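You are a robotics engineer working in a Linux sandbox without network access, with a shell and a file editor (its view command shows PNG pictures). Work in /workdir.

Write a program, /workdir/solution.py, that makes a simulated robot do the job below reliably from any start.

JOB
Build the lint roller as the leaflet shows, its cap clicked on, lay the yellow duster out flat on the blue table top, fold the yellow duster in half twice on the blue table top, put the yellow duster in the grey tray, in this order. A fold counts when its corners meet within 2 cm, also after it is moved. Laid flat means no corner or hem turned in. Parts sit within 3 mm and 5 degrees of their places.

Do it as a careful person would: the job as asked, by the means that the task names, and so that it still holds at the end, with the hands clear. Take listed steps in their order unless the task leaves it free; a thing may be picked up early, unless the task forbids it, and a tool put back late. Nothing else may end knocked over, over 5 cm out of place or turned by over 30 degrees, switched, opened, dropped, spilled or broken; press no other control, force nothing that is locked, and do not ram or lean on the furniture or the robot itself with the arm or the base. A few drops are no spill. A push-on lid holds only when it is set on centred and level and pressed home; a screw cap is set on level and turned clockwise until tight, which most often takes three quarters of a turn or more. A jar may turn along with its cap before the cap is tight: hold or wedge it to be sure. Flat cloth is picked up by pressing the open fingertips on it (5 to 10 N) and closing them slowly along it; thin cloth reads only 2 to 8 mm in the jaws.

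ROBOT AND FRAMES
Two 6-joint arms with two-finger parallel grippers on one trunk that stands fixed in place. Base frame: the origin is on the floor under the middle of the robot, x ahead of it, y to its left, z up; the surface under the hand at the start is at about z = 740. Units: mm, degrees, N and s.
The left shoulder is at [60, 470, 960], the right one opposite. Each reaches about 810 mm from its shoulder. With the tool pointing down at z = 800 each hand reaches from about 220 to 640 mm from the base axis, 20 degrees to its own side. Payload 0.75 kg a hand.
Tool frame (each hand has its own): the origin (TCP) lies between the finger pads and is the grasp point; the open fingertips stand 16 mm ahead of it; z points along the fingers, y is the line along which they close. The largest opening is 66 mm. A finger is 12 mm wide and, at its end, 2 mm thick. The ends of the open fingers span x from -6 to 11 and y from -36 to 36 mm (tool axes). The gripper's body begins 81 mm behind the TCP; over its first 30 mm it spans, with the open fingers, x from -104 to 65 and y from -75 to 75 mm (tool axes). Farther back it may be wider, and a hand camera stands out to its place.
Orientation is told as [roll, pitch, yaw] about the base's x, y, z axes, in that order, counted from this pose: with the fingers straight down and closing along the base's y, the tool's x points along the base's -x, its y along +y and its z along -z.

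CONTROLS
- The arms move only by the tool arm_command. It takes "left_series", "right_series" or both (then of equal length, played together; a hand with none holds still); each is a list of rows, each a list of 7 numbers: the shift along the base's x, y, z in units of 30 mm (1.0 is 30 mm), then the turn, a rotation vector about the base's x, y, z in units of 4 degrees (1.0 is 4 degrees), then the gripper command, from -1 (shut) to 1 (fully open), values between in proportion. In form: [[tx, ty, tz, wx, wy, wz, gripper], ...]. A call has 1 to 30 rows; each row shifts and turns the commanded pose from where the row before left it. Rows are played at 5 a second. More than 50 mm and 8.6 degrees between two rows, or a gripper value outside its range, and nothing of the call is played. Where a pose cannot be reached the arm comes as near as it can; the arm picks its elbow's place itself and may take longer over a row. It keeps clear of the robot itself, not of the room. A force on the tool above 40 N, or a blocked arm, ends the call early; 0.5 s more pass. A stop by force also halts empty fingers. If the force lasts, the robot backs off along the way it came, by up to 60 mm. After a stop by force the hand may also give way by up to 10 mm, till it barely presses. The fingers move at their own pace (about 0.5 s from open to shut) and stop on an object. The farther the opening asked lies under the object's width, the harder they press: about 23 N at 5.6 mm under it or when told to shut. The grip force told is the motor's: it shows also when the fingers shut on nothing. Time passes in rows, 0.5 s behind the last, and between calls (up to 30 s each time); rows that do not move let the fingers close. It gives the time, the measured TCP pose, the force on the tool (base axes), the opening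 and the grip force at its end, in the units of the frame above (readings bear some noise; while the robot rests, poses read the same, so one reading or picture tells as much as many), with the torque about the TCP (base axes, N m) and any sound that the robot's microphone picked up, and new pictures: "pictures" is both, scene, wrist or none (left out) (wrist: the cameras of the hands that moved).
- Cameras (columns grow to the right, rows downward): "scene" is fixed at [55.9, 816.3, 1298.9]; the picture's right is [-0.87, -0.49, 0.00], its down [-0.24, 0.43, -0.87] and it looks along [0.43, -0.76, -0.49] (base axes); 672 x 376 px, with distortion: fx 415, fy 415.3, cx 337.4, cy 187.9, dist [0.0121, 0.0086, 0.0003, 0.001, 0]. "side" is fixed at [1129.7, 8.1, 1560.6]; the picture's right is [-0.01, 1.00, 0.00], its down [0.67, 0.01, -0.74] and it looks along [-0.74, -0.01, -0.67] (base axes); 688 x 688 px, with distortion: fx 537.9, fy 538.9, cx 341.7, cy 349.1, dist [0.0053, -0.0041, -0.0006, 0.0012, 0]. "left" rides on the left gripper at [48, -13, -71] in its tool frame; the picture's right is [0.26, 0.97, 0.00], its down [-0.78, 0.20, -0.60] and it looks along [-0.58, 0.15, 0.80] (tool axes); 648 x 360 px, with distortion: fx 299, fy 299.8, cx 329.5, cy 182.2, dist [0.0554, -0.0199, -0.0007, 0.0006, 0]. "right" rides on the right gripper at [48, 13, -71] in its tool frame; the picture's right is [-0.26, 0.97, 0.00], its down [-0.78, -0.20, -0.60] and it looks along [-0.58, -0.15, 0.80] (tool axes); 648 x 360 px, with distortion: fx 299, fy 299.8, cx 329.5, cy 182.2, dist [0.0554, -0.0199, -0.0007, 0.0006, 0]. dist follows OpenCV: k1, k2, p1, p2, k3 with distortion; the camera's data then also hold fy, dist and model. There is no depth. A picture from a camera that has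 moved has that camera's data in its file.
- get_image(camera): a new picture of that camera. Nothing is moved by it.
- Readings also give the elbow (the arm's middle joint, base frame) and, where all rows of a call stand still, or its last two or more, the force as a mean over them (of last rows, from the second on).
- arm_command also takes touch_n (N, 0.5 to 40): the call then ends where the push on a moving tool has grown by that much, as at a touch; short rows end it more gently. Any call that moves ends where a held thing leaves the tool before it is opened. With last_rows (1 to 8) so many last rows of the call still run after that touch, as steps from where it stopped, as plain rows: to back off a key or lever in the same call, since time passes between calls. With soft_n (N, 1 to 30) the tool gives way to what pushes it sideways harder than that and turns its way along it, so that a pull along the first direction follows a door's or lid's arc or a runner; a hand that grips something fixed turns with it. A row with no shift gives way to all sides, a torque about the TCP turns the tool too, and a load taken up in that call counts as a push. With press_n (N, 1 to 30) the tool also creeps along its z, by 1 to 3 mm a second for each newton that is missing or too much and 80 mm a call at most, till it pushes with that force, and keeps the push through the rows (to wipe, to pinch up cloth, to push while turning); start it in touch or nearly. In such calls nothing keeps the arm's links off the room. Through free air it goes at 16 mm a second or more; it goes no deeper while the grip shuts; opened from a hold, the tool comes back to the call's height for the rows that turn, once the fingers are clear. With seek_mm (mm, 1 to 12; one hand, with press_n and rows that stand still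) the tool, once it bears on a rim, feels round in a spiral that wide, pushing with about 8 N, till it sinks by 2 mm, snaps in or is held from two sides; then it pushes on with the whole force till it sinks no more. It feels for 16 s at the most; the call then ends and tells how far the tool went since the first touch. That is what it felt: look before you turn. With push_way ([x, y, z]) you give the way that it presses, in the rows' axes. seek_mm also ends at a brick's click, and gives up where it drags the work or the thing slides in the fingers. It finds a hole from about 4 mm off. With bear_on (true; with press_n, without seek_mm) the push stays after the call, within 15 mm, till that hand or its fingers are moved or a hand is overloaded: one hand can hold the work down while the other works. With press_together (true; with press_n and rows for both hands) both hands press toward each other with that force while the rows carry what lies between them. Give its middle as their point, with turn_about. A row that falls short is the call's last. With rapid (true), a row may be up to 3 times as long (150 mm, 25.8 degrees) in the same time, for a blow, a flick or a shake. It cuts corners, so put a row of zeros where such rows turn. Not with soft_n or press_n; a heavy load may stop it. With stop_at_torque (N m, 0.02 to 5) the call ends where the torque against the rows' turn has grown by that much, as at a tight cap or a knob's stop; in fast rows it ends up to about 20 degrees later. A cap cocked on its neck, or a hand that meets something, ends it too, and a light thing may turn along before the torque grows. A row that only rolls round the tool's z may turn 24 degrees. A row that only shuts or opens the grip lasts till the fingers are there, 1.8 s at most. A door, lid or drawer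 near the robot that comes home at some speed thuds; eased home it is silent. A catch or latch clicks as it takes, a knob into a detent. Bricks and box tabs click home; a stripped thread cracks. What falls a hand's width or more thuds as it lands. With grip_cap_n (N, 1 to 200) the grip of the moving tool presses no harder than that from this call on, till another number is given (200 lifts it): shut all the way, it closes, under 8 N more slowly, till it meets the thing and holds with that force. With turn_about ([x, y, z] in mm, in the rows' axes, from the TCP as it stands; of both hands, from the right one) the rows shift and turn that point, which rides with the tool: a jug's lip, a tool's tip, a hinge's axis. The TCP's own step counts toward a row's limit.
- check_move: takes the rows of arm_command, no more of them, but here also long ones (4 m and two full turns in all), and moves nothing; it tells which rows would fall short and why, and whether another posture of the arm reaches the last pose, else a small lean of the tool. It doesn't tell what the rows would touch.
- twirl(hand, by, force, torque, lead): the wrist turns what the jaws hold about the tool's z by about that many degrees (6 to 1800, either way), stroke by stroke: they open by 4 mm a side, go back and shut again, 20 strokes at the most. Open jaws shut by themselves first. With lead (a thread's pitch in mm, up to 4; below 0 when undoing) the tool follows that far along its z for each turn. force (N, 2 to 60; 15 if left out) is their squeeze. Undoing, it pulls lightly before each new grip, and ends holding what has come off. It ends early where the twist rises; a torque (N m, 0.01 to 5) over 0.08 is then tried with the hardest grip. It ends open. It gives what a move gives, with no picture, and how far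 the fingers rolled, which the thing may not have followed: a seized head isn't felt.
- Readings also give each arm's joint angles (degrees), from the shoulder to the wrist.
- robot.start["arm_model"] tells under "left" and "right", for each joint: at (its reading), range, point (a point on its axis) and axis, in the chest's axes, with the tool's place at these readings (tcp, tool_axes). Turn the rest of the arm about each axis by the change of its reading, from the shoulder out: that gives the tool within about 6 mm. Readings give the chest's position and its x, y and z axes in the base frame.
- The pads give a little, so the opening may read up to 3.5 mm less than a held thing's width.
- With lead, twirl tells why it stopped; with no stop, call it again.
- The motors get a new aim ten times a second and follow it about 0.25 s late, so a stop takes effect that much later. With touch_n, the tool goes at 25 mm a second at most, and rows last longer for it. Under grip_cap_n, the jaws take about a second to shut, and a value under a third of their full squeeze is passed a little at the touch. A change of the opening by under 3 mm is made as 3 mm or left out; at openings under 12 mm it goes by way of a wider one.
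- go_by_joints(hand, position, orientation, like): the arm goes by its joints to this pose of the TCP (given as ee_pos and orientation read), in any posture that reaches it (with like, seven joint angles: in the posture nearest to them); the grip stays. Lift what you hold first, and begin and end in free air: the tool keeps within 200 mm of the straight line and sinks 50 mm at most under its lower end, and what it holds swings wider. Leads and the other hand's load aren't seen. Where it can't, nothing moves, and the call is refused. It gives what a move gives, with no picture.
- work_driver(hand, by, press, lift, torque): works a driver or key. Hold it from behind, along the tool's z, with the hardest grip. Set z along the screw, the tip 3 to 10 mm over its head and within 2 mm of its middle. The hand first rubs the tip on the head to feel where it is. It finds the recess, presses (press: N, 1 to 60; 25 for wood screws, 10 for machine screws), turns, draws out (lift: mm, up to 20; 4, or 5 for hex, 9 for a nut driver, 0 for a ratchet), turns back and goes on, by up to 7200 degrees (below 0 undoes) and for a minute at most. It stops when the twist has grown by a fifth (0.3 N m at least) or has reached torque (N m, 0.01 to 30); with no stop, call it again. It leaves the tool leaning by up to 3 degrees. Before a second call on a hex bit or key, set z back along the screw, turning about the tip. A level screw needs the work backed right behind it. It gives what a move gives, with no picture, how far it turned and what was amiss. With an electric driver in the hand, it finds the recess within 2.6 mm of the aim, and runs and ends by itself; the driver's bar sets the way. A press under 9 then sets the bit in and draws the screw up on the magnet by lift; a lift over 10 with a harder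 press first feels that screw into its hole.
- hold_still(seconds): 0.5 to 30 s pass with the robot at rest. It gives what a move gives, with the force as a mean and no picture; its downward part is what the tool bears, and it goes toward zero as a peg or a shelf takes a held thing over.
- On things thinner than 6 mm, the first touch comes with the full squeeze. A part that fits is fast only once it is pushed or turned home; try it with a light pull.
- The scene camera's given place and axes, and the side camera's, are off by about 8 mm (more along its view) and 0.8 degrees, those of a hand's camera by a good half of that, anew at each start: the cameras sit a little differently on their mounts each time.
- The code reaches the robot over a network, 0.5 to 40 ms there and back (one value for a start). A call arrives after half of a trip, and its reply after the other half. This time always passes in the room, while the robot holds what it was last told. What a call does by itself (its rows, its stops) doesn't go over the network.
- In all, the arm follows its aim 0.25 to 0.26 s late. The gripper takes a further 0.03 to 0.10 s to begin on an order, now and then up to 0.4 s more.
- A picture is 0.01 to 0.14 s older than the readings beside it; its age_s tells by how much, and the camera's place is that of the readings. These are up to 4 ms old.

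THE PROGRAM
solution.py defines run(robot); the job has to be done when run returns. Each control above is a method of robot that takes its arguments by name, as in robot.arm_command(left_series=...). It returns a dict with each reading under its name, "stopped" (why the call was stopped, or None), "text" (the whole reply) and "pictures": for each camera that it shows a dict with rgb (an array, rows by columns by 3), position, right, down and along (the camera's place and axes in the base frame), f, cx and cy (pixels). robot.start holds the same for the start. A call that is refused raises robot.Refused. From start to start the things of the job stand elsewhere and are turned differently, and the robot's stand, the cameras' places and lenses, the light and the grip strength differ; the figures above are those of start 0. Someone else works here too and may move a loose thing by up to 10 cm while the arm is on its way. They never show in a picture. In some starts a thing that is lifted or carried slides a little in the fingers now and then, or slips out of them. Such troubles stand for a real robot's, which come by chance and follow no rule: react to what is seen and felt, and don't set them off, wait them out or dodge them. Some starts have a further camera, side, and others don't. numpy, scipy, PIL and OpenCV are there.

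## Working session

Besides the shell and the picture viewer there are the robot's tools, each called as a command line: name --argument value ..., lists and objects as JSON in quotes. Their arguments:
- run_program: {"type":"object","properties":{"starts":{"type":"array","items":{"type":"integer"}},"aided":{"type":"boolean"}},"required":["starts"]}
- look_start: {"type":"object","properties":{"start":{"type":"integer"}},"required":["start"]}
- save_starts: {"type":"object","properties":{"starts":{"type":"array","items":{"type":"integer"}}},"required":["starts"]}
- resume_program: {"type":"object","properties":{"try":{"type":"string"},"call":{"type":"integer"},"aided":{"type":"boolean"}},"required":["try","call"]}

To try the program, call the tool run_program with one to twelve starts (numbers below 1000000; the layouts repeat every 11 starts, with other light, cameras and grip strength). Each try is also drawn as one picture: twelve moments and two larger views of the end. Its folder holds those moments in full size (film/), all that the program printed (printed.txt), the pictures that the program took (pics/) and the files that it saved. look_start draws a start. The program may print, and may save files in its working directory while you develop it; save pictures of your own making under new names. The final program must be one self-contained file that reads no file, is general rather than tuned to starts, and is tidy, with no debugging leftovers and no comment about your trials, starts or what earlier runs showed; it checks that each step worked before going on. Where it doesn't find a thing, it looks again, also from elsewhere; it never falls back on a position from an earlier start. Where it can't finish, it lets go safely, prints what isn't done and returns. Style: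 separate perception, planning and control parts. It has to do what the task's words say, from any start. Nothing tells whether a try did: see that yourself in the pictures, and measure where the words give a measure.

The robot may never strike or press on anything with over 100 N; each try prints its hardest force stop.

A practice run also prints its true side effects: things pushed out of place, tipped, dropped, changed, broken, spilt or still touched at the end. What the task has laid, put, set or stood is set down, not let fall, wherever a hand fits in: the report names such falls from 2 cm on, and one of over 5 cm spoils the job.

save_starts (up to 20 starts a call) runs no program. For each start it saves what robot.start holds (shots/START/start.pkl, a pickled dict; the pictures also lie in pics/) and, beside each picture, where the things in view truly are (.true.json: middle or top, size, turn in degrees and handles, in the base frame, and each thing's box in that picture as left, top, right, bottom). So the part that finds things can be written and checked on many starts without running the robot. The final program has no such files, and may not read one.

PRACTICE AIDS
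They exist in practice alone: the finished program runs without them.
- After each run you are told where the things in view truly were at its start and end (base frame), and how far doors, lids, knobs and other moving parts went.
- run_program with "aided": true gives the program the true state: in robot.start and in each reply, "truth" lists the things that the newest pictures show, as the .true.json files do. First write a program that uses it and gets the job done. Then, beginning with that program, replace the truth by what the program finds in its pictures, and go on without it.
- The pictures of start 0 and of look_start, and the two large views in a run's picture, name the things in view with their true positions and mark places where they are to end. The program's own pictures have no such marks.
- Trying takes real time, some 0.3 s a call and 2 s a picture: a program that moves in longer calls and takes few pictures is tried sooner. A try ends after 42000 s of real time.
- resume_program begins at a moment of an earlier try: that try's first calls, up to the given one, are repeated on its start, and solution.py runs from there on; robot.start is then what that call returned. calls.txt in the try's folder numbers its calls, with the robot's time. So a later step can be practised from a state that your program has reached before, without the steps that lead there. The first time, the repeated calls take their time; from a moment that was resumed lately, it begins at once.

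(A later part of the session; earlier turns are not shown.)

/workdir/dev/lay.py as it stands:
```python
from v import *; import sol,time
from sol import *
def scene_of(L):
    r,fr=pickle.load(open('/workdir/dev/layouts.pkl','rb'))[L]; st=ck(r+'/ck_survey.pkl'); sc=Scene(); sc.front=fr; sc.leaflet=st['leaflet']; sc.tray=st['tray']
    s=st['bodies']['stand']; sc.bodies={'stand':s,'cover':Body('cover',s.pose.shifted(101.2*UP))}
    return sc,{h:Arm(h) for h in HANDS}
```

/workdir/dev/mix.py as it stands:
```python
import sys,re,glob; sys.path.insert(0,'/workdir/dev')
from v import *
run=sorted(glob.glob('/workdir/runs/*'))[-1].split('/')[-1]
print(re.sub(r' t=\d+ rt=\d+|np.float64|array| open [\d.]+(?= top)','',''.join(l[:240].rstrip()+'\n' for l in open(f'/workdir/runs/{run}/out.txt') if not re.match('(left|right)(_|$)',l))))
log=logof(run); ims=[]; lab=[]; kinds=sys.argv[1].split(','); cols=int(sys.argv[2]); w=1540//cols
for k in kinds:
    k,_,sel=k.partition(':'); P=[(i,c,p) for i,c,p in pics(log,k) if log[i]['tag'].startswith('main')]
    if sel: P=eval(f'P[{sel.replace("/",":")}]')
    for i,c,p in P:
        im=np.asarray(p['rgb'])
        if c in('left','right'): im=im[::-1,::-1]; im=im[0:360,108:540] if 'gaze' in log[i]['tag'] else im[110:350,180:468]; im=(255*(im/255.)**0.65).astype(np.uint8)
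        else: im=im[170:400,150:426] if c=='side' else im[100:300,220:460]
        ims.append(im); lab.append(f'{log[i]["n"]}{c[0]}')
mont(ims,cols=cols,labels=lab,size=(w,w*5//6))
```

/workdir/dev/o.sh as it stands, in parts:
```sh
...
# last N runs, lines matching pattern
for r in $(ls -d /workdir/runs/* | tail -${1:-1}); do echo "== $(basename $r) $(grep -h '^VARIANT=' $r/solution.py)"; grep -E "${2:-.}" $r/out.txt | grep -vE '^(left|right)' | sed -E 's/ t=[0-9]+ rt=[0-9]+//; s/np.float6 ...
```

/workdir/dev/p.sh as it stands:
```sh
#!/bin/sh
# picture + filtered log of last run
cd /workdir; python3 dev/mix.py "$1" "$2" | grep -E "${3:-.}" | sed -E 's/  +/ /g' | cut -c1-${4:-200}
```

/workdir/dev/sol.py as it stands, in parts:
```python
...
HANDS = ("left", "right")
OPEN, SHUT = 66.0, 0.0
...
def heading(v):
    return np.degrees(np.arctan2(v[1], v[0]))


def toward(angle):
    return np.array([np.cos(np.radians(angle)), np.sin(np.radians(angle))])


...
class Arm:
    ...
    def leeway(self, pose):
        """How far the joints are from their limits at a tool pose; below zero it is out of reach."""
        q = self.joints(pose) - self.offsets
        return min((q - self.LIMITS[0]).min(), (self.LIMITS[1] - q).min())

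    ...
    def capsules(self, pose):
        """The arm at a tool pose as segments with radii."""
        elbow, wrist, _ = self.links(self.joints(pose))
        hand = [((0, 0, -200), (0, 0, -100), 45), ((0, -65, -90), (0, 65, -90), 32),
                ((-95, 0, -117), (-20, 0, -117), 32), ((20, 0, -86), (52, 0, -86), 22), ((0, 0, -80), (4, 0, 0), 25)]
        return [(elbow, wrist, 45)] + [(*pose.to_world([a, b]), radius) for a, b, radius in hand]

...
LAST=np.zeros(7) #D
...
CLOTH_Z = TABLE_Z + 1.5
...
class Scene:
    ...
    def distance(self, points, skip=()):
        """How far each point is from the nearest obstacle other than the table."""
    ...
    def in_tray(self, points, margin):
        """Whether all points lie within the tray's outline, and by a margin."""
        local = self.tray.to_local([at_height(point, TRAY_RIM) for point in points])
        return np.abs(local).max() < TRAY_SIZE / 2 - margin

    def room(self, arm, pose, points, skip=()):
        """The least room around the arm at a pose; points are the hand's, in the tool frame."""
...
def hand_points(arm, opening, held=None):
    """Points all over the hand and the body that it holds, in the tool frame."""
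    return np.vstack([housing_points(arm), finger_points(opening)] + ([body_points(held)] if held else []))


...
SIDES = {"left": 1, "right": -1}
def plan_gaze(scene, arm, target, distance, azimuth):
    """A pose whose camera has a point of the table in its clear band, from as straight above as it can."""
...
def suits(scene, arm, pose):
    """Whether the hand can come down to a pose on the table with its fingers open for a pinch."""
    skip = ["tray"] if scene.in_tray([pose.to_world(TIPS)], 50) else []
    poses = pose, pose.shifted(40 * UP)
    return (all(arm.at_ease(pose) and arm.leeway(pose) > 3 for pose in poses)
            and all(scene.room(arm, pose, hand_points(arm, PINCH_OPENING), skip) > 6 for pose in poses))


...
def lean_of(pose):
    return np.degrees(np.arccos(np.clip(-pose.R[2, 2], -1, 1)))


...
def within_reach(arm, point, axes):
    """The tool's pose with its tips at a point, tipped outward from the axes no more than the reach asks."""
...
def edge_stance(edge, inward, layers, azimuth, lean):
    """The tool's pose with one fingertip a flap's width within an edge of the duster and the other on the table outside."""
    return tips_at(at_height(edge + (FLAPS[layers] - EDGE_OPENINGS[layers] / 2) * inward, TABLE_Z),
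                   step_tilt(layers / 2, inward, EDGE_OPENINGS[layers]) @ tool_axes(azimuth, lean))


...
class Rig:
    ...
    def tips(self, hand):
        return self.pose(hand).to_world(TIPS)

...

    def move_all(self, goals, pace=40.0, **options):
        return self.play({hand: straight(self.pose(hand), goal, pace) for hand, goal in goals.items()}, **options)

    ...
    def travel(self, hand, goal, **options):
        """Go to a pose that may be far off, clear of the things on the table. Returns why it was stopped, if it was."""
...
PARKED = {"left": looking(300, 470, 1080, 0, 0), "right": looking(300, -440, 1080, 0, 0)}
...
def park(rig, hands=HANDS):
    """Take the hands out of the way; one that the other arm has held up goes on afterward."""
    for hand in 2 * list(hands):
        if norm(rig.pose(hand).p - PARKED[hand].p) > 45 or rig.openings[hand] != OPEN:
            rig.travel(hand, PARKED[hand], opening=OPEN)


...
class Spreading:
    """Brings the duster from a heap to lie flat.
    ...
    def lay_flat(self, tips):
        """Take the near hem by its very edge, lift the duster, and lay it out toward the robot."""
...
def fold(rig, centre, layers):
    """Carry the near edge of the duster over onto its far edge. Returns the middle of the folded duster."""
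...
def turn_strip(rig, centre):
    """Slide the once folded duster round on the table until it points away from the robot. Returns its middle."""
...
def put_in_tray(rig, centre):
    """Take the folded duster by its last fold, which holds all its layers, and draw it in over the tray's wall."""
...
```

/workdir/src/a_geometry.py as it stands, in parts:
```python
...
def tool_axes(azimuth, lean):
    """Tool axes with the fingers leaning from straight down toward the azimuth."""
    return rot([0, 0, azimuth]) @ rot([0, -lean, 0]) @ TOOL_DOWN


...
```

```bash
cd /workdir; dev/p.sh side:-2/ 2 'taut|away|hem|FLAP|FLAT|laid|opened|swept|GAPS|far corner|landed|FOLD|Setback|SHORT' 190; cat dev/dry.py | head -40
```

```text
[707] hem [246. 134.] [ 250. -226.] 360
[753] taut 339 [[391, 106, 816], [389, -239, 830], [381, -231, 1096], [373, 125, 1108]] top 1138.0
[755] away [[378, 107, 741], [352, -240, 741], [482, -200, 742], [494, 95, 746]] top 779.0
[762] hem [368. 108.] [ 352. -242.] 350
[784] =FLAP right [31.2 21.4] seen 31 0.127 w 1.7 h 11 moved [19. -1.] rel [[3.0, -12.0, 27.0]]
[805] =FLAP left [27.3 13.4] seen None 0.01 w 3.0 h 5 moved [19. 1.] rel [[12.0, -17.0, -4.0]]
[809] laid [[268, 125, 745], [268, -226, 783], [591, -203, 747], [560, 148, 743]] top 783.0
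[813] opened [([254.3, 105.5, 758.5]), ([ 250.3, -215.4, 755.8])] [[268, 127, 742], [244, -203, 773], [580, -207, 746], [560, 146, 743]] top 773.0
[817] swept [([221.7, 101.8, 749.5]), ([ 221.7, -213.3, 751.6])] [[269, 127, 744], [230, -214, 749], [580, -207, 746], [560, 146, 743]] top 757.0
[826] FLAT? sides [360.9 356.5 304.7 346.9] cut 6.1 stray 11.6 area 0.884 [[269, 127, 744], [230, -214, 749], [580, -207, 746], [560, 146, 743]] top 757.0
[826] =FLAT False
[826] hem [244. 128.] [ 226. -218.] 346
[872] taut 327 [[369, 120, 1084], [373, -228, 1096], [415, -220, 848], [394, 123, 847]] top 1140.0
[874] away [[471, 106, 742], [461, -196, 742], [372, -227, 741], [369, 126, 741]] top 779.0
[881] hem [370. 124.] [ 368. -228.] 352
[902] =FLAP right [26.9 18.3] seen 31 0.04 w 2.6 h 11 moved [19. 0.] rel [[56.0, 16.0, -7.0], [4.0, -14.0, 11.0]]
[924] =FLAP left [30.6 16.5] seen 34 0.137 w 2.3 h 10 moved [18. 1.] rel [[1.0, -17.0, -1.0]]
[928] laid [[592, 126, 745], [598, -221, 743], [270, -231, 768], [267, 121, 755]] top 768.0
[932] opened [([253. , 106.3, 757.2]), ([ 251.7, -216.5, 757.8])] [[591, 126, 745], [598, -221, 744], [249, -230, 744], [248, 115, 741]] top 752.0
[936] swept [([223.9, 104.8, 751.3]), ([ 221. , -215.9, 750.2])] [[591, 126, 745], [598, -221, 744], [248, -230, 742], [244, 115, 741]] top 750.0
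[945] FLAT? sides [352. 355.6 352.1 350.3] cut 4.8 stray 6.0 area 0.957 [[591, 126, 745], [598, -221, 744], [248, -230, 742], [244, 115, 741]] top 750.0
[945] =FLAT True
[945] hem [248. 118.] [ 246. -230.] 348
[952] GAPS [345. 347. 347. 350. 488. 494.]
[989] =FLAP right [32.3 21.1] seen 34 0.135 w 2.3 h 8 moved [19. -1.] rel [[5.0, -10.0, 14.0]]
[1013] =FLAP left [28.2 10.9] seen 35 0.105 w 2.6 h 11 moved [15. -0.] rel [[1.0, -14.0, -1.0]]
[1017] far corner [467.2 105.3] [470.2 106.8] [ 473.8 -239.2] [ 466.3 -242.3]
[1020] far corner [470.2 106.8] [469.7 106.3] [ 465.8 -242.8] [ 466.3 -242.8]
[1023] far corner [469.7 106.3] [469.7 106.8] [ 466.3 -242.3] [ 466.4 -243.3]
[1026] far corner [469.7 106.8] [469.2 106.8] [ 465.9 -243.3] [ 466.4 -243.3]
[1030] landed [435.1 86.6 750.9] [ 433.3 -228.1 750.4] [434.3 86.1] [ 432.6 -227.9] [[470, 109, 745], [476, -235, 744], [438, -236, 764], [437, 101, 750]] top 764.0
[1034] opened [([448.4, 86.3, 750.6]), ([ 446.1, -227.5, 751. ])] [[470, 109, 745], [477, -236, 742], [464, -239, 759], [452, 101, 758]] top 760.0
[1038] swept [([483.6, 87.2, 750.5]), ([ 482.4, -227.5, 750.7])] [[470, 109, 745], [477, -236, 743], [468, -241, 748], [458, 102, 757]] top 757.0
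[1042] =FOLD1 [[470, 109, 745], [477, -236, 743], [468, -241, 748], [458, 102, 757]] top 757.0
[1042] GAPS [ 10. 14. 339. 343. 345. 350.] rel [[2, 176, -3], [9, -170, -5], [0, -174, 0], [-10, 168, 9]]
from lay import *
import sol
class Dry:
    def __init__(s,L):
        s.scene,s.arms=scene_of(L); s.p={h:PARKED[h] for h in HANDS}; s.openings=dict.fromkeys(HANDS,0.); s.out=[]
    def pose(s,h): return s.p[h]
    def tips(s,h): return s.p[h].to_world(TIPS)
    def width(s,h): return 2
    def lead(s,stops,pace=25,**k):
        paths=plan_lead(s.arms,s.p,stops,pace); w={h:[(999,()),(999,()),(0,())] for h in paths}
        for i,ps in enumerate(zip(*paths.values())):
            s.p.update(zip(paths,ps)); s.scene.arms={h:s.arms[h].capsules(s.p[h]) for h in HANDS}
            for h in paths:
                p=s.p[h]; t=tuple(int(x) for x in s.tips(h)); w[h]=[min(w[h][0],(round(s.scene.room(s.arms[h],p,hand_points(s.arms[h],4))),t)),min(w[h][1],(round(s.arms[h].leeway(p)),t)),max(w[h][2],(round(lean_of(p)),t))]
        bad={h:x for h,x in w.items() if (x[0][0]<12 and s.tag[:6]!='relay1' and x[0][1][2]>741) or x[1][0]<2}
        if bad: print('   ',s.tag,bad)
if __name__=='__main__':
  for L in (0,1,4,5,6,7,8):
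    print('L',L); d=Dry(L); sp=Spreading(d)
    def at(turn,span):
        sp.turn=turn; d.p={h:within_reach(d.arms[h],*stop(sp.near+150,sp.middle+SIDES[h]*span/2,1130,-SIDES[h]*turn)) for h in HANDS}
    for span in (230,370):
        at(25,span); d.tag=f'tail{span}'; slack=np.clip(span-60,220,280); sp.both((350, 375, span), (320, 290, span), (195, 135, span), (90, 60, slack), (20, 18, slack))
    for turn,span in ((25,300),(90,330),(90,230)):
        at(turn,span); d.tag=f'free{turn},{span}'; sp.both((20, 380, span), (15, 320, span), (70, 275, span), (235, 165, span), (215, 100, 250), (200, 22, 250))
    span=326; at(90,span); d.tag='flat'; sp.both((365, 345, span), (385, 305, span), (335, 262, span), (215, 130, span), (120, 55, span), (56, 14, span),(32,0,span))
```

```bash
cd /workdir; for r in 094 095 096 097 098 099 100 101 102 103; do echo "== $r"; grep -E 'GAPS.*rel|landed|opened|swept|FOLD|turned|scooped| in \[' runs/${r}_start58/out.txt | sed -E 's/ +/ /g; s/t=[0-9]+ rt=[0-9]+ //; s/open [0-9.]+ top.*//; s/array//g' | cut -c1-200; done | tail -90; tail -3 runs/105_start58/out.txt | cut -c1-100
```

```text
== 094
[887] landed [475.5 -4.3 755.4] [ 468.3 -119.4 756.3] [[351, -90, 755], [472, 31, 742], [470, 33, 744], [467, 20, 760]] 
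[887] GAPS [ 3. 12. 13. 160. 171. 171.] rel [[-89, -88, 5], [32, 32, -8], [30, 34, -6], [27, 22, 10]]
[887] checkpoint landed
[891] opened [[349, -88, 753], [473, 30, 742], [470, 32, 744], [475, 21, 758]] 
[891] GAPS [ 4. 9. 12. 167. 170. 171.] rel [[-93, -87, 4], [31, 31, -7], [28, 33, -5], [33, 22, 9]]
[897] =FOLD2 [[349, -88, 753], [473, 30, 742], [470, 32, 743], [486, 17, 756]] 
[897] GAPS [ 4. 18. 22. 170. 171. 173.] rel [[-96, -86, 4], [28, 32, -6], [26, 34, -6], [42, 19, 8]]
== 095
== 096
 if '2' in V['steps']: centre=fold(rig,centre,2); checkpoint(rig,'fold2'); note(centre); gaps(rig,'=FOLD2')
== 097
[893] landed [452.1 -8. 752. ] [445. -95.7 750.9] [450.6 -7.4] [443.5 -95.3] [[457, 23, 760], [483, 18, 745], [481, 18, 752], [457, 12, 774]] 
[899] opened [([464.7, -8.9, 750.4]), ([455.8, -95.2, 749.2])] [[468, 24, 756], [483, 19, 744], [482, 20, 746], [483, 13, 758]] 
[903] swept [([473.9, -12.2, 748. ]), ([470.9, -97.1, 750.7])] [[478, 20, 752], [492, 16, 745], [490, 16, 748], [491, 10, 758]] 
[907] swept [([496.3, -9.3, 752.8]), ([485.6, -97.7, 750.6])] [[489, 21, 748], [496, 15, 742], [495, 16, 743], [502, 12, 741]] 
[911] swept [([504.3, -14.2, 749.9]), ([ 499.8, -100.7, 749.7])] [[498, 16, 744], [504, 9, 740], [504, 11, 741], [512, 6, 742]] 
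[915] =FOLD2 [[495, 20, 748], [502, 13, 742], [501, 14, 743], [509, 10, 741]] 
[915] GAPS [ 1. 8. 8. 9. 10. 17.] rel [[-7, 6, 4], [0, -1, -2], [-1, 0, 0], [7, -4, -2]]
== 098
== 099
[899] landed [443.8 -8. 748.2] [ 433. -116.2 751.6] [443.4 -9.1] [ 432.4 -116.9] [[446, 32, 750], [479, 22, 746], [476, 23, 753], [446, 13, 766]] 
[905] opened [([459.1, -8.4, 750.5]), ([ 446.4, -120. , 751.3])] [[459, 30, 748], [480, 23, 743], [479, 24, 745], [476, 14, 754]] 
[909] swept [([465.5, -13. , 747.2]), ([ 459.6, -119.1, 750.7])] [[465, 26, 746], [486, 18, 745], [484, 19, 747], [482, 9, 750]] 
[913] swept [([484.9, -10.6, 750.1]), ([ 474.7, -120.9, 750.3])] [[487, 28, 748], [506, 18, 743], [506, 19, 745], [502, 10, 752]] 
[917] swept [([500.8, -13.9, 750.6]), ([ 487.6, -121.5, 751.6])] [[490, 25, 748], [508, 16, 741], [507, 18, 742], [506, 9, 744]] 
[921] =FOLD2 [[489, 27, 748], [507, 18, 742], [506, 19, 744], [505, 10, 746]] 
[921] GAPS [ 1. 8. 9. 19. 20. 23.] rel [[-13, 8, 3], [5, 0, -3], [4, 0, -1], [3, -8, 1]]
[947] packet turned [[297, -35, 747], [304, -18, 743], [303, -19, 744], [312, -19, 746]] 
[947] GAPS [ 1. 8. 9. 17. 18. 22.] rel [[-7, -12, 2], [0, 5, -2], [-1, 4, -1], [8, 4, 1]]
[975] scooped 6.6 [[292, -38, 747], [298, -21, 742], [297, -22, 744], [306, -22, 745]] 
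[975] GAPS [ 1. 8. 9. 17. 18. 21.] rel [[-6, -12, 2], [0, 5, -2], [-1, 4, 0], [8, 4, 0]]
[978] in [[289, -313, 751], [297, -292, 747], [296, -295, 748], [305, -297, 749]] 
[978] GAPS [ 3. 9. 9. 19. 22. 23.] rel [[-8, -14, 2], [0, 7, -2], [-1, 4, -1], [8, 2, 0]]
[981] opened [([ 381.1, -448.9, 771.7])] [[290, -313, 750], [298, -292, 747], [297, -294, 748], [306, -297, 749]] 
[984] swept [([ 381.5, -455.8, 762.2])] [[290, -313, 750], [298, -292, 747], [297, -294, 748], [306, -297, 749]] 
[987] swept [([ 381.6, -464.7, 761.7])] [[290, -313, 750], [298, -292, 747], [297, -294, 748], [306, -297, 749]] 
[990] swept [([ 380.3, -473.2, 762. ])] [[288, -320, 750], [298, -292, 747], [297, -294, 748], [306, -297, 750]] 
[997] GAPS [ 2. 9. 9. 28. 29. 30.] rel [[-9, -19, 1], [1, 9, -2], [0, 7, -1], [9, 4, 1]]
== 100
[779] landed [450.1 92.5 750.9] [ 427.5 -221. 750.3] [449.2 92.1] [ 427.3 -221.3] [[472, 120, 746], [468, -232, 743], [430, -236, 752], [452, 100, 750]] 
[783] opened [([462.4, 92. , 749.9]), ([ 440.3, -221.3, 750.4])] [[479, 116, 744], [468, -232, 743], [433, -240, 749], [453, 97, 758]] 
[789] swept [([505. , 88.8, 750.4]), ([ 483.6, -221.8, 750.4])] [[484, 114, 744], [467, -234, 743], [459, -241, 753], [480, 101, 755]] 
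[793] =FOLD1 [[484, 114, 744], [467, -234, 743], [459, -241, 753], [480, 101, 755]] 
[793] GAPS [ 11. 14. 335. 343. 348. 356.] rel [[12, 179, -5], [-6, -169, -6], [-14, -176, 4], [8, 166, 6]]
[812] turned [[238, 50, 744], [590, 38, 744], [596, 33, 751], [250, 44, 755]] 
[819] checkpoint turned
[820] GAPS [ 8. 14. 336. 342. 349. 355.] rel [[-179, 6, -4], [170, -1, -5], [176, -7, 3], [-166, 1, 7]]
[899] landed [447.8 14.9 746.1] [443.3 -98. 745.9] [449.1 13.3] [445.4 -95.9] [[457, 50, 755], [477, 50, 741], [483, 46, 746], [452, 32, 764]] 
[903] opened [([461. , 12.8, 749.4]), ([458.2, -97.1, 752.2])] [[464, 54, 746], [477, 50, 742], [482, 47, 745], [479, 39, 745]] 
[909] swept [([500.4, 14.1, 746.2]), ([ 499.6, -102.4, 751.2])] [[465, 56, 747], [477, 52, 742], [483, 48, 743], [482, 50, 743]] 
[913] =FOLD2 [[465, 56, 747], [477, 52, 742], [484, 48, 743], [480, 51, 742]] 
[913] GAPS [ 3. 5. 8. 13. 16. 21.] rel [[-12, 4, 4], [0, 0, -2], [8, -4, 0], [4, -1, -2]]
[939] packet turned [[298, -34, 747], [304, -21, 741], [307, -15, 743], [304, -17, 742]] 
[939] GAPS [ 4. 4. 7. 14. 18. 21.] rel [[-5, -12, 4], [1, 1, -2], [4, 7, 0], [1, 5, -1]]
[969] scooped 2.6 [[302, -31, 746], [310, -11, 742], [314, -5, 743], [311, -8, 743]] 
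[969] GAPS [ 3. 4. 7. 22. 25. 29.] rel [[-7, -17, 2], [1, 3, -2], [5, 9, 0], [2, 6, 0]]
[972] in [[283, -328, 749], [291, -295, 745], [292, -293, 747], [290, -296, 746]] 
[972] GAPS [ 1. 2. 4. 33. 34. 36.] rel [[-6, -25, 2], [2, 8, -2], [3, 10, 0], [1, 7, -1]]
[980] GAPS [ 2. 2. 4. 32. 33. 35.] rel [[-6, -24, 2], [2, 8, -2], [4, 10, 0], [0, 7, -1]]
== 101
[783] landed [450.9 95.4 750.3] [ 440.2 -223.3 748.3] [451.1 95.1] [ 442.1 -223.1] [[483, 117, 742], [483, -229, 743], [446, -234, 756], [452, 101, 770]] 
[787] opened [([465.5, 98.1, 750. ]), ([ 455.8, -225.9, 748.9])] [[479, 120, 742], [487, -228, 743], [469, -229, 779], [470, 107, 752]] 
[793] swept [([506.6, 92.8, 751.8]), ([ 495.7, -225.3, 750.6])] [[479, 120, 743], [486, -230, 742], [498, -229, 745], [481, 109, 747]] 
[797] =FOLD1 [[479, 120, 743], [486, -230, 742], [498, -229, 745], [481, 109, 747]] 
[797] GAPS [ 11. 12. 338. 339. 350. 350.] rel [[-7, 178, -1], [0, -172, -2], [12, -172, 1], [-5, 166, 3]]
[816] turned [[248, 51, 744], [595, 9, 742], [595, 22, 746], [259, 52, 747]] 
[823] checkpoint turned
[824] GAPS [ 10. 13. 334. 335. 344. 345.] rel [[-174, 15, -1], [169, -22, -3], [169, -9, 1], [-164, 16, 2]]
[905] landed [447.3 8.8 747.3] [433.3 -96.7 749.5] [447.6 6.9] [434.2 -97.5] [[450, 31, 764], [481, 29, 742], [479, 39, 750], [459, 39, 766]] 
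[909] opened [([459.3, 5.5, 750. ]), ([448.7, -99.1, 751.8])] [[475, 40, 761], [480, 30, 742], [480, 41, 746], [482, 45, 751]] 
[915] swept [([502.4, -0.3, 753.2]), ([ 487.6, -103.4, 750.7])] [[502, 37, 747], [500, 23, 741], [501, 34, 741], [505, 40, 742]] 
[919] =FOLD2 [[501, 38, 748], [500, 24, 741], [501, 34, 743], [505, 41, 744]] 
[919] GAPS [ 4. 5. 8. 10. 14. 18.] rel [[-1, 4, 4], [-2, -10, -3], [-1, 0, -1], [3, 7, 0]]
[944] packet turned [[308, -31, 748], [322, -30, 741], [312, -30, 743], [305, -26, 744]] 
[944] GAPS [ 4. 6. 8. 10. 14. 17.] rel [[-4, -2, 4], [10, -1, -3], [0, -1, -1], [-7, 3, 0]]
[969] scooped 3.6 [[288, -47, 748], [302, -40, 741], [292, -42, 742], [283, -41, 743]] 
[969] GAPS [ 6. 8. 9. 10. 16. 19.] rel [[-3, -4, 4], [11, 2, -2], [1, 0, -2], [-8, 2, 0]]
[972] in [[281, -329, 748], [302, -314, 745], [291, -319, 747], [279, -318, 747]] 
[972] GAPS [11. 12. 12. 14. 23. 26.] rel [[-7, -9, 1], [14, 6, -2], [3, 1, 0], [-9, 2, 0]]
[980] GAPS [10. 11. 12. 13. 22. 25.] rel [[-8, -8, 1], [14, 6, -2], [2, 1, 0], [-8, 2, 0]]
== 102
[940] scooped 9.2 [[283, -44, 748], [298, -37, 741], [288, -39, 743], [280, -38, 744]] 
[940] =REL scooped 9.2 [[-5, -5, 5], [10, 2, -2], [-8, 1, 1]] max 18.0
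== 103
[938] scooped 3.6 [[310, -33, 748], [324, -28, 741], [314, -28, 743], [306, -25, 744]] 
[938] =REL scooped 3.6 [[-4, -5, 5], [10, 0, -2], [-8, 3, 1]] max 18.0
[1038] t=1544 rt=1199 swept [array([483.6,  87.2, 750.5]), array([ 482.4, -227.5,  750.7])] [[470, 1
[1042] t=1556 rt=1209 =FOLD1 [[470, 109, 745], [477, -236, 743], [468, -241, 748], [458, 102, 757]] 
[1042] t=1556 rt=1209 GAPS [ 10.  14. 339. 343. 345. 350.] rel [[2, 176, -3], [9, -170, -5], [0, -17
```

```bash
cd /workdir; sed -n '/anew/,$p' runs/036_start58/out.txt | sed -E 's/ +/ /g; s/t=[0-9]+ rt=[0-9]+ //' | cut -c1-170 | head -40
```

```text
Spreading the duster anew: the folded duster can't be picked up.
[814] DONE 1
[820] tray [ 382. -394. 770.] 0
[838] pinch right [288. -80.] az 52 lean 0 [-2.1 -2.9 3.7] F 9.73 w 9.2
[841] hang [[370, 106, 1055], [414, 55, 1091], [414, 45, 1084], [404, 48, 1074]] open 0.08 top 1258.0 
[843] drawn [[375, -160, 741], [443, -234, 744], [442, -246, 741], [429, -235, 741]] open 0.14 top 867.0 
[847] no gaze left [ 343.5 -490.6]
[847] no gaze left [ 363.1 -557.8]
[847] take_tip failed left
Spreading the duster anew: a tip of the duster can't be pinched.
[852] DONE 1
[858] tray [ 382. -394. 770.] 0
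[876] pinch right [ 330. -351.] az 60 lean 0 [0.9 0.3 5.8] F 11.08 w 5.0
[878] SHORT right [ 345. 43.8 1220.7] [ 336. 34. 1240.] time_s: 1411.5
left_ee_pos: [294.6, 478.0, 1091.4]
left_orientation: [2.5, -1.1, 4.4]
left_force: [1.0, -0.2, -0.1]
left_mean force: [0.95, -0.11, -0.15]
left_ft_torque: [0.01, 0.02, -0.04]
left_grip_
[879] hang [[359, 129, 1088], [400, 124, 1148], [403, 127, 1137], [395, 132, 1116]] open 0.1 top 1264.0 
[881] drawn [[316, -181, 741], [428, -228, 758], [405, -226, 743], [407, -213, 741]] open 0.14 top 884.0 
[885] no gaze left [ 349.6 -532.5]
[885] no gaze left [ 368.9 -599.8]
[885] take_tip failed left
Spreading the duster anew: a tip of the duster can't be pinched.
[890] DONE 1
[896] tray [ 382. -394. 770.] 0
[914] pinch right [ 337. -347.] az 61 lean 0 [-3. -1.9 6.6] F 10.63 w 5.3
[917] hang [[397, 121, 1072], [414, 108, 1147], [419, 114, 1128], [411, 121, 1103]] open 0.1 top 1254.0 
[919] drawn [[353, -162, 741], [422, -246, 754], [428, -243, 741], [423, -230, 741]] open 0.16 top 874.0 
[923] no gaze left [ 351.1 -512.7]
[923] no gaze left [ 370.8 -579.8]
[923] take_tip failed left
Spreading the duster anew: a tip of the duster can't be pinched.
[928] DONE 1
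[934] tray [ 382. -394. 770.] 0
[952] pinch right [ 326. -330.] az -8 lean 0 [-2.9 -1.4 7.5] F 10.19 w 7.3
[955] hang [[385, 112, 1023], [313, 120, 1122], [320, 118, 1113], [324, 111, 1083]] open 0.07 top 1252.0 
[957] drawn [[295, -176, 741], [267, -236, 769], [266, -234, 758], [294, -203, 743]] open 0.15 top 865.0 
```

```bash
cd /workdir; cat dev/lay.py | head -30; cat src/g_survey.py; grep -n 'def park' -A14 src/*.py | head -30; cat build.py
```

```text
from v import *; import sol,time
from sol import *
def scene_of(L):
    r,fr=pickle.load(open('/workdir/dev/layouts.pkl','rb'))[L]; st=ck(r+'/ck_survey.pkl'); sc=Scene(); sc.front=fr; sc.leaflet=st['leaflet']; sc.tray=st['tray']
    s=st['bodies']['stand']; sc.bodies={'stand':s,'cover':Body('cover',s.pose.shifted(101.2*UP))}
    return sc,{h:Arm(h) for h in HANDS}


# ======================================================================================
# The job: looking round
# ======================================================================================

def looking(x, y, z, azimuth, lean):
    return Pose(np.array([x, y, z], float), tool_axes(azimuth, lean))


PARKED = {"left": looking(300, 470, 1080, 0, 0), "right": looking(300, -440, 1080, 0, 0)}
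PART_VIEWS = {
    "left": [looking(330, 240, 1080, 0, 0), looking(370, 170, 1050, -10, -19), looking(320, 100, 1040, -50, -8),
             looking(370, 120, 1050, 55, -5), looking(370, 290, 1070, 0, -24), looking(380, 400, 1060, -25, -20),
             looking(430, 420, 1050, -95, 0), looking(280, 360, 1040, -15, 12)],
    "right": [looking(340, 0, 1050, 75, 15), looking(410, 0, 1010, 95, 18), looking(300, -20, 1010, 95, 5),
              looking(330, -60, 1060, 30, 5)],
}
TRAY_VIEWS = [looking(380, -300, 1080, 0, -15), looking(380, -420, 1080, 0, -20), looking(400, -280, 1070, -70, -10)]
SECOND_TRAY_VIEWS = [looking(430, -520, 1080, -40, -10), looking(470, -330, 1080, 0, 0), looking(400, -200, 1080, 0, -15)]
SECOND_VIEWS = [looking(450, 330, 1060, 0, -15), looking(430, 130, 1050, -30, 0), looking(330, 330, 1050, -100, -15),
                looking(330, 150, 1050, 70, -15), looking(350, 60, 1030, -60, 0)]


def tour(rig, hand, poses):
    views = []
    for pose in poses:
        rig.travel(hand, pose)
        views.append(rig.look(hand))
    return views


def park(rig, hands=HANDS):
    """Take the hands out of the way; one that the other arm has held up goes on afterward."""
    for hand in 2 * list(hands):
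        if norm(rig.pose(hand).p - PARKED[hand].p) > 45 or rig.openings[hand] != OPEN:
            rig.travel(hand, PARKED[hand], opening=OPEN)


def locate_tray(rig):
    """Find the tray where it stands now."""
    views = []
    for poses in (TRAY_VIEWS, SECOND_TRAY_VIEWS):
        views += tour(rig, "right", poses)
        tray = find_tray(views)
        if tray is not None:
            note('tray',tray.p,round(heading(tray.R[:,0]))) #D
            rig.scene.tray = tray
            return
    raise Failure("can't find the tray")


def survey(rig):
    """Calibrate the arms and their cameras, and find everything on the table."""
    scene = rig.scene
    tray_views = tour(rig, "right", TRAY_VIEWS)
    views = tour(rig, "left", PART_VIEWS["left"])
    rig.travel("left", PARKED["left"])
    views += tour(rig, "right", PART_VIEWS["right"])
    rig.travel("right", PARKED["right"])
    for arm in rig.arms.values():
        if not any(calibrate_mount(view) for view in tray_views + views if view.arm is arm):
            print(f"The {arm.hand} camera keeps its nominal place: the fingers don't show well.")
    for view in tray_views + views:
        view.refresh()
    sightings = {name: find_parts(views, name, *PARTS_AREA, spread=(10, 10, 10, 3, 3, 1)) for name in LOOKS}
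    if min(map(len, sightings.values())) < 2:
        views += tour(rig, "left", SECOND_VIEWS)
        sightings = {name: find_parts(views, name, *PARTS_AREA, spread=(10, 10, 10, 3, 3, 1)) for name in LOOKS}
    if not sightings["stand"]:
        raise Failure("can't find the roller's handle")
    scene.bodies = calibrate_joints(rig.arms.values(), {name: pairs for name, pairs in sightings.items() if pairs})
    for view in tray_views + views:
        view.refresh()
    scene.leaflet, scene.tray = find_leaflet(views), find_tray(tray_views)
    scene.front = find_table_front(tray_views + views)
src/g_survey.py:33:def park(rig, hands=HANDS):
src/g_survey.py-34-    """Take the hands out of the way; one that the other arm has held up goes on afterward."""
src/g_survey.py-35-    for hand in 2 * list(hands):
src/g_survey.py-36-        if norm(rig.pose(hand).p - PARKED[hand].p) > 45 or rig.openings[hand] != OPEN:
src/g_survey.py-37-            rig.travel(hand, PARKED[hand], opening=OPEN)
src/g_survey.py-38-
src/g_survey.py-39-
src/g_survey.py-40-def locate_tray(rig):
src/g_survey.py-41-    """Find the tray where it stands now."""
src/g_survey.py-42-    views = []
src/g_survey.py-43-    for poses in (TRAY_VIEWS, SECOND_TRAY_VIEWS):
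src/g_survey.py-44-        views += tour(rig, "right", poses)
src/g_survey.py-45-        tray = find_tray(views)
src/g_survey.py-46-        if tray is not None:
src/g_survey.py-47-            note('tray',tray.p,round(heading(tray.R[:,0]))) #D
import glob,sys
src=''.join(open(f).read() for f in sorted(glob.glob('/workdir/src/[a-z]_*.py')))
open('/workdir/dev/sol.py','w').write(src)
if len(sys.argv)>1:
    if sys.argv[1]=='final': src=''.join(l for l in src.splitlines(True) if not l.rstrip().endswith('#D'))
    extra='' if sys.argv[1]=='final' else open('/workdir/dev/hooks.py').read()+(open(sys.argv[1]).read() if sys.argv[1]!='dev' else '')
    open('/workdir/solution.py','w').write(src+extra)
```

```bash
cd /workdir; cat > dev/dry7.py <<'E'
from lay import *
import sys,inspect,traceback
from copy import copy
sol.note=lambda *a:None; sol.duster=lambda *a,**k:np.zeros((4,3)); sol.gaps=lambda *a:None; sol.checkpoint=lambda *a:None; sol.LAST=[0]
class Dry(Rig):
    def __init__(s,L):
        s.scene,s.arms=scene_of(L); s.p=dict(PARKED); s.openings=dict.fromkeys(HANDS,OPEN); s.held=dict.fromkeys(HANDS); s.w={}
    def pose(s,h): return s.p[h]
    def width(s,h): return max(s.openings[h],3)
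    def torque(s,h): return np.zeros(3)
    def force(s,h): return np.zeros(3)
    def look(s,h,**k): return None
    def play(s,paths,rest=1,opening=None,gradually=False,**o):
        tag='/'.join(f.function for f in inspect.stack(0)[1:6][::-1] if f.function not in('<module>','move_all','move','lead','grip','settle','one'))
        for h in paths:
            if opening is not None: s.openings[h]=opening
        for i in range(max(map(len,paths.values()))):
            for h,p in paths.items():
                if i<len(p): s.p[h]=p[i]
            s.scene.arms={h:s.arms[h].capsules(s.p[h]) for h in HANDS}; bare=copy(s.scene); bare.arms={}
            for h,p in paths.items():
                if i>=len(p): continue
                pts=hand_points(s.arms[h],s.width(h))[::2]; t=tuple(int(x) for x in s.tips(h))
                skip=['tray'] if s.scene.in_tray([s.tips(h)],20) else []
                for k,v,lim in (('room',bare.room(s.arms[h],p[i],pts,skip),8),('arms',s.scene.room(s.arms[h],p[i],pts,skip),-12),('lee',s.arms[h].leeway(p[i]),1.5)):
                    if v<lim: s.w[tag,h,k]=min(s.w.get((tag,h,k),(999,)),(round(v),t,round(lean_of(p[i]))))
    def flush(s,tag):
        for k,v in s.w.items(): print('   ',tag,*k,v)
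        s.w={}
sol.see_corner=lambda rig,hand,guess,ways,**o:guess
sol.find_line=lambda *a:None
sol.see_far_edge=lambda rig,line,ends:ends
sol.locate_tray=lambda rig:None
def rect(c,a,b,ang=0): return np.array([c+s*a/2*toward(ang)+t*b/2*toward(ang+90) for s,t in((-1,-1),(1,-1),(1,1),(-1,1))])
R=[None]
def lar(rig,centre,size,z=0):
    for ahead in ((-130,0,130) if size[0]>200 else (-70,70)):
        pose=plan_gaze(rig.scene,rig.arms['right'],centre+[ahead,0],400,15)
        if pose is None: print('    no gaze',centre+[ahead,0])
        else: rig.travel('right',pose,opening=OPEN)
    return R[0].pop(0) if len(R[0])>1 else R[0][0]
sol.look_at_rectangle=lar
def one(L,dy=0):
    d=Dry(L); sp=Spreading(d); sc=d.scene
    print('L',L,'front',round(sc.front),'near',round(sp.near),'mid',round(sp.middle),'handle',sc.bodies['stand'].pose.p[:2].round(),'leaflet',sc.leaflet.p[:2].round(),round(heading(sc.leaflet.R[:,0])),flush=True)
    def step(tag,f):
        try: r=f()
        except Setback as e: print('   ',tag,'SETBACK',e,[x.name for x in traceback.extract_tb(sys.exc_info()[2])][2:]); r=None; d.p=dict(PARKED)
        d.flush(tag); return r
    for hx in (125,160):
        park(d); step(f'layflat{hx}',lambda:sp.lay_flat({h:np.array([sp.near+hx,sp.middle+dy+175*s]) for h,s in SIDES.items()}))
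    c=np.array([sp.near+187,sp.middle+dy]); R[0]=[rect(c,350,350)]
    print('    cloth room',sc.distance(np.insert(np.vstack([np.linspace(a,b,20) for a,b in zip(R[0][0],np.roll(R[0][0],1,0))]),2,CLOTH_Z,1),['tray']).min().round())
    c=step('fold1',lambda:fold(d,c,1)); c=np.array([385,sp.middle+dy-5]); R[0]=[rect(c,175,350)]
    c=step('turn',lambda:turn_strip(d,c)); print('    turned',c,sol.LAST[0])
    if c is None: return
    ang=ANG[0]; R[0]=[rect(c,350,175,ang)]
    c2=step('fold2',lambda:fold(d,c,2)); print('    packet',c2,ang)
    c2=np.array([395,c[1]]) if c2 is None else c2
    ready=sc.tray.p[:2]+275*sc.tray.R[:2,1]; R[0]=[rect(c2,175,175,ang),rect(ready,175,175),rect(sc.tray.p[:2],175,175)]
    step('tray',lambda:put_in_tray(d,c2))
ANG=[0]; cf=sol.can_fold_strip
def cfs(scene,arms,centre,way): 
    r=cf(scene,arms,centre,way)
    if r: ANG[0]=round(heading(way))
    return r
sol.can_fold_strip=cfs
if __name__=='__main__':
    for L in map(int,sys.argv[1:]): one(L)
E
python3 build.py; cd dev; (timeout 560 python3 dry7.py 0 1 2 4 5 > /tmp/d1.txt 2>&1 &  timeout 560 python3 dry7.py 6 7 8 9 10 > /tmp/d2.txt 2>&1; wait); cat /tmp/d1.txt /tmp/d2.txt | cut -c1-170
```

```text
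L 0 front 194 near 226 mid -48 handle [488. 225.] leaflet [608. 278.] 16
    cloth room 50.0
    turned [400 -65] -1.3062879025888208
    packet [374.5 -72.6] 0
L 1 front 240 near 260 mid 0 handle [535. 277.] leaflet [656. 310.] 10
    cloth room 47.0
    turned [410 -65] -1.607687059376417
    packet [374.5 -72.6] 0
L 2 front 244 near 264 mid -58 handle [543. 222.] leaflet [648. 358.] -2
    cloth room 32.0
    turned [410 -65] -1.607687059376417
    packet [374.5 -72.6] 0
L 4 front 198 near 226 mid 0 handle [492. 275.] leaflet [628. 310.] -16
    cloth room -10.0
    turned [400 -65] -1.3062879025888208
    packet [374.5 -72.6] 0
L 5 front 174 near 226 mid -28 handle [444. 274.] leaflet [548. 378.] -8
    cloth room 13.0
    fold1 step/<lambda>/fold/lay_on right room (6, (440, -200, 757), 0)
    fold1 <lambda>/fold/lay_on/sweep_off right room (6, (446, -200, 751), 0)
    turned [400 -65] -1.3062879025888208
    packet [374.5 -72.6] 0
L 6 front 178 near 226 mid -52 handle [449. 225.] leaflet [568. 302.] 16
    cloth room 25.0
    turned [400 -65] -1.3062879025888208
    packet [374.5 -72.6] 0
L 7 front 196 near 226 mid -152 handle [494. 122.] leaflet [596. 122.] 0
    cloth room 7.0
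    fold1 fold/take_edge/draw_ahead/park/travel left room (-5, (451, 90, 952), 1)
    fold1 <lambda>/fold/lay_on/sweep_off left lee (1, (456, 0, 751), 7)
    fold1 <lambda>/fold/lay_on/park/travel left room (0, (521, 117, 971), 13)
    turned [390 -65] -0.8836595600746477
    fold2 <lambda>/fold/lay_on/sweep_off left room (-23, (474, -14, 781), 16)
    fold2 <lambda>/fold/lay_on/sweep_off left arms (-23, (474, -14, 781), 16)
    fold2 <lambda>/fold/lay_on/park/travel left room (-23, (474, -14, 837), 16)
    fold2 <lambda>/fold/lay_on/park/travel left arms (-23, (474, -14, 837), 16)
    packet [374.5 -72.6] 0
L 8 front 194 near 226 mid -100 handle [489. 176.] leaflet [684. 170.] 2
    cloth room 61.0
    turned [400 -65] -1.3062879025888208
    packet [374.5 -72.6] 0
L 9 front 198 near 226 mid -104 handle [494. 169.] leaflet [620. 178.] 0
    cloth room 27.0
    turned [400 -65] -1.3062879025888208
    fold2 <lambda>/fold/lay_on/sweep_off left room (2, (474, -14, 751), 16)
    fold2 <lambda>/fold/lay_on/park/travel left room (2, (474, -14, 837), 16)
    packet [374.5 -72.6] 0
L 10 front 200 near 226 mid -60 handle [492. 233.] leaflet [604. 346.] -10
    cloth room 20.0
    turned [400 -65] -1.3062879025888208
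    packet [374.5 -72.6] 0
```

```bash
cd /workdir/dev; grep -n 'GRIPPER_BOXES' -A3 ../src/a_geometry.py | head -8; grep -n 'LEAFLET_' ../src/[abc]*.py | head -4; cat > t7.py <<'E'
from lay import *
sc,arms=scene_of(7); a=arms['left']
for az,lean in ((90,-10),(90,0),(-90,0),(-90,10)):
    print('az',az,'lean',lean)
    for y in (10,-10,-30,-50,-70):
        print(y,' '.join(f'{x}:{sc.room(a,p,hand_points(a,20)):4.0f}/{lean_of(p):2.0f}/{a.leeway(p):2.0f}' for x in (290,330,380,410,440,470,495) for p in [within_reach(a,np.array([x,y,751.]),tool_axes(az,lean))]))
for y in (10,-10,-30,-50,-70):
    print(y,[(x,suits(sc,a,edge_stance(np.array([x,y]),toward(0),2,90,0))) for x in (250,265,280,300)])
E
python3 t7.py
```

```text
208:GRIPPER_BOXES = [((-17, 17), (-75, 75), (-100, -76)), ((-35, 33), (-75, 75), (-101, -98)),
209-                 ((-38, -20), (-13, 13), (-135, -87)), ((-115, -58), (-24, 24), (-138, -97)),
210-                 ((-35, 15), (-22, 22), (-135, -100)), ((-33, 33), (-33, 33), (-225, -135))]
211-
../src/c_scene.py:8:LEAFLET_SIZE = (195, 420, 265)
../src/c_scene.py:9:LEAFLET_LEAN = 36
../src/c_scene.py:90:    half = LEAFLET_SIZE[1] / 2
az 90 lean -10
10 290:  30/10/22 330:  30/10/22 380:  30/10/17 410:  27/10/13 440:   3/10/ 8 470: -25/11/ 4 495: -25/15/ 3
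-10 290:  30/10/20 330:  30/10/19 380:  30/10/14 410:  30/10/ 9 440:   2/10/ 4 470: -20/14/ 3 495: -23/19/ 3
-30 290:  30/10/18 330:  30/10/16 380:  30/10/10 410:  30/10/ 5 440:   7/13/ 3 470: -15/18/ 3 495: -19/23/ 2
-50 290:  30/10/16 330:  30/10/12 380:  30/10/ 5 410:  30/13/ 3 440:  16/17/ 3 470:  -9/22/ 2 495: -10/27/ 2
-70 290:  30/10/12 330:  30/10/ 8 380:  30/13/ 3 410:  29/17/ 3 440:  25/22/ 2 470:   2/27/ 2 495:   1/32/ 1
az 90 lean 0
10 290:  31/ 0/15 330:  31/ 0/17 380:  31/ 0/11 410:  31/ 0/ 6 440:   7/ 3/ 4 470: -15/ 8/ 4 495: -25/13/ 3
-10 290:  31/ 0/14 330:  31/ 0/13 380:  31/ 0/ 7 410:  31/ 2/ 4 440:  11/ 7/ 4 470: -11/12/ 3 495: -25/17/ 3
-30 290:  31/ 0/13 330:  31/ 0/ 9 380:  31/ 2/ 4 410:  30/ 7/ 4 440:  18/12/ 4 470:  -5/17/ 3 495: -19/21/ 3
-50 290:  31/ 0/ 9 330:  31/ 0/ 4 380:  30/ 7/ 4 410:  29/11/ 4 440:  28/16/ 3 470:   5/21/ 3 495: -12/26/ 2
-70 290:  31/ 0/ 4 330:  30/ 5/ 4 380:  29/11/ 4 410:  28/16/ 3 440:  27/21/ 3 470:  17/26/ 2 495:  -0/31/ 1
az -90 lean 0
10 290:  31/ 0/19 330:  31/ 0/15 380:  31/ 0/ 9 410:  31/ 0/ 4 440:  30/ 5/ 4 470:  25/10/ 4 495:   9/15/ 3
-10 290:  31/ 0/16 330:  31/ 0/12 380:  31/ 0/ 5 410:  30/ 4/ 4 440:  29/ 9/ 4 470:  28/14/ 3 495:  23/19/ 3
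-30 290:  31/ 0/12 330:  31/ 0/ 7 380:  30/ 4/ 4 410:  29/ 8/ 4 440:  28/13/ 4 470:  27/18/ 3 495:  26/23/ 2
-50 290:  31/ 0/ 7 330:  31/ 2/ 4 380:  29/ 9/ 4 410:  29/13/ 4 440:  28/18/ 3 470:  27/23/ 2 495:  26/27/ 2
-70 290:  31/ 2/ 4 330:  30/ 7/ 4 380:  29/13/ 4 410:  28/18/ 3 440:  27/22/ 2 470:  26/28/ 2 495:  25/32/ 1
az -90 lean 10
10 290:  30/10/24 330:  30/10/21 380:  30/10/16 410:  30/10/12 440:  22/10/ 7 470:   4/12/ 4 495: -13/16/ 3
-10 290:  30/10/21 330:  30/10/18 380:  30/10/12 410:  30/10/ 8 440:  30/11/ 4 470:  16/16/ 3 495:  -1/20/ 3
-30 290:  30/10/18 330:  30/10/15 380:  30/10/ 8 410:  30/10/ 4 440:  29/15/ 3 470:  25/20/ 3 495:   9/24/ 2
-50 290:  30/10/15 330:  30/10/11 380:  30/10/ 4 410:  29/14/ 4 440:  28/19/ 3 470:  27/24/ 2 495:  18/28/ 2
-70 290:  30/10/11 330:  30/10/ 6 380:  29/14/ 3 410:  28/18/ 3 440:  28/23/ 2 470:  26/28/ 2 495:  25/33/ 1
10 [(250, True), (265, True), (280, True), (300, True)]
-10 [(250, True), (265, True), (280, True), (300, True)]
-30 [(250, True), (265, True), (280, True), (300, True)]
-50 [(250, True), (265, True), (280, True), (300, True)]
-70 [(250, True), (265, True), (280, False), (300, False)]
```

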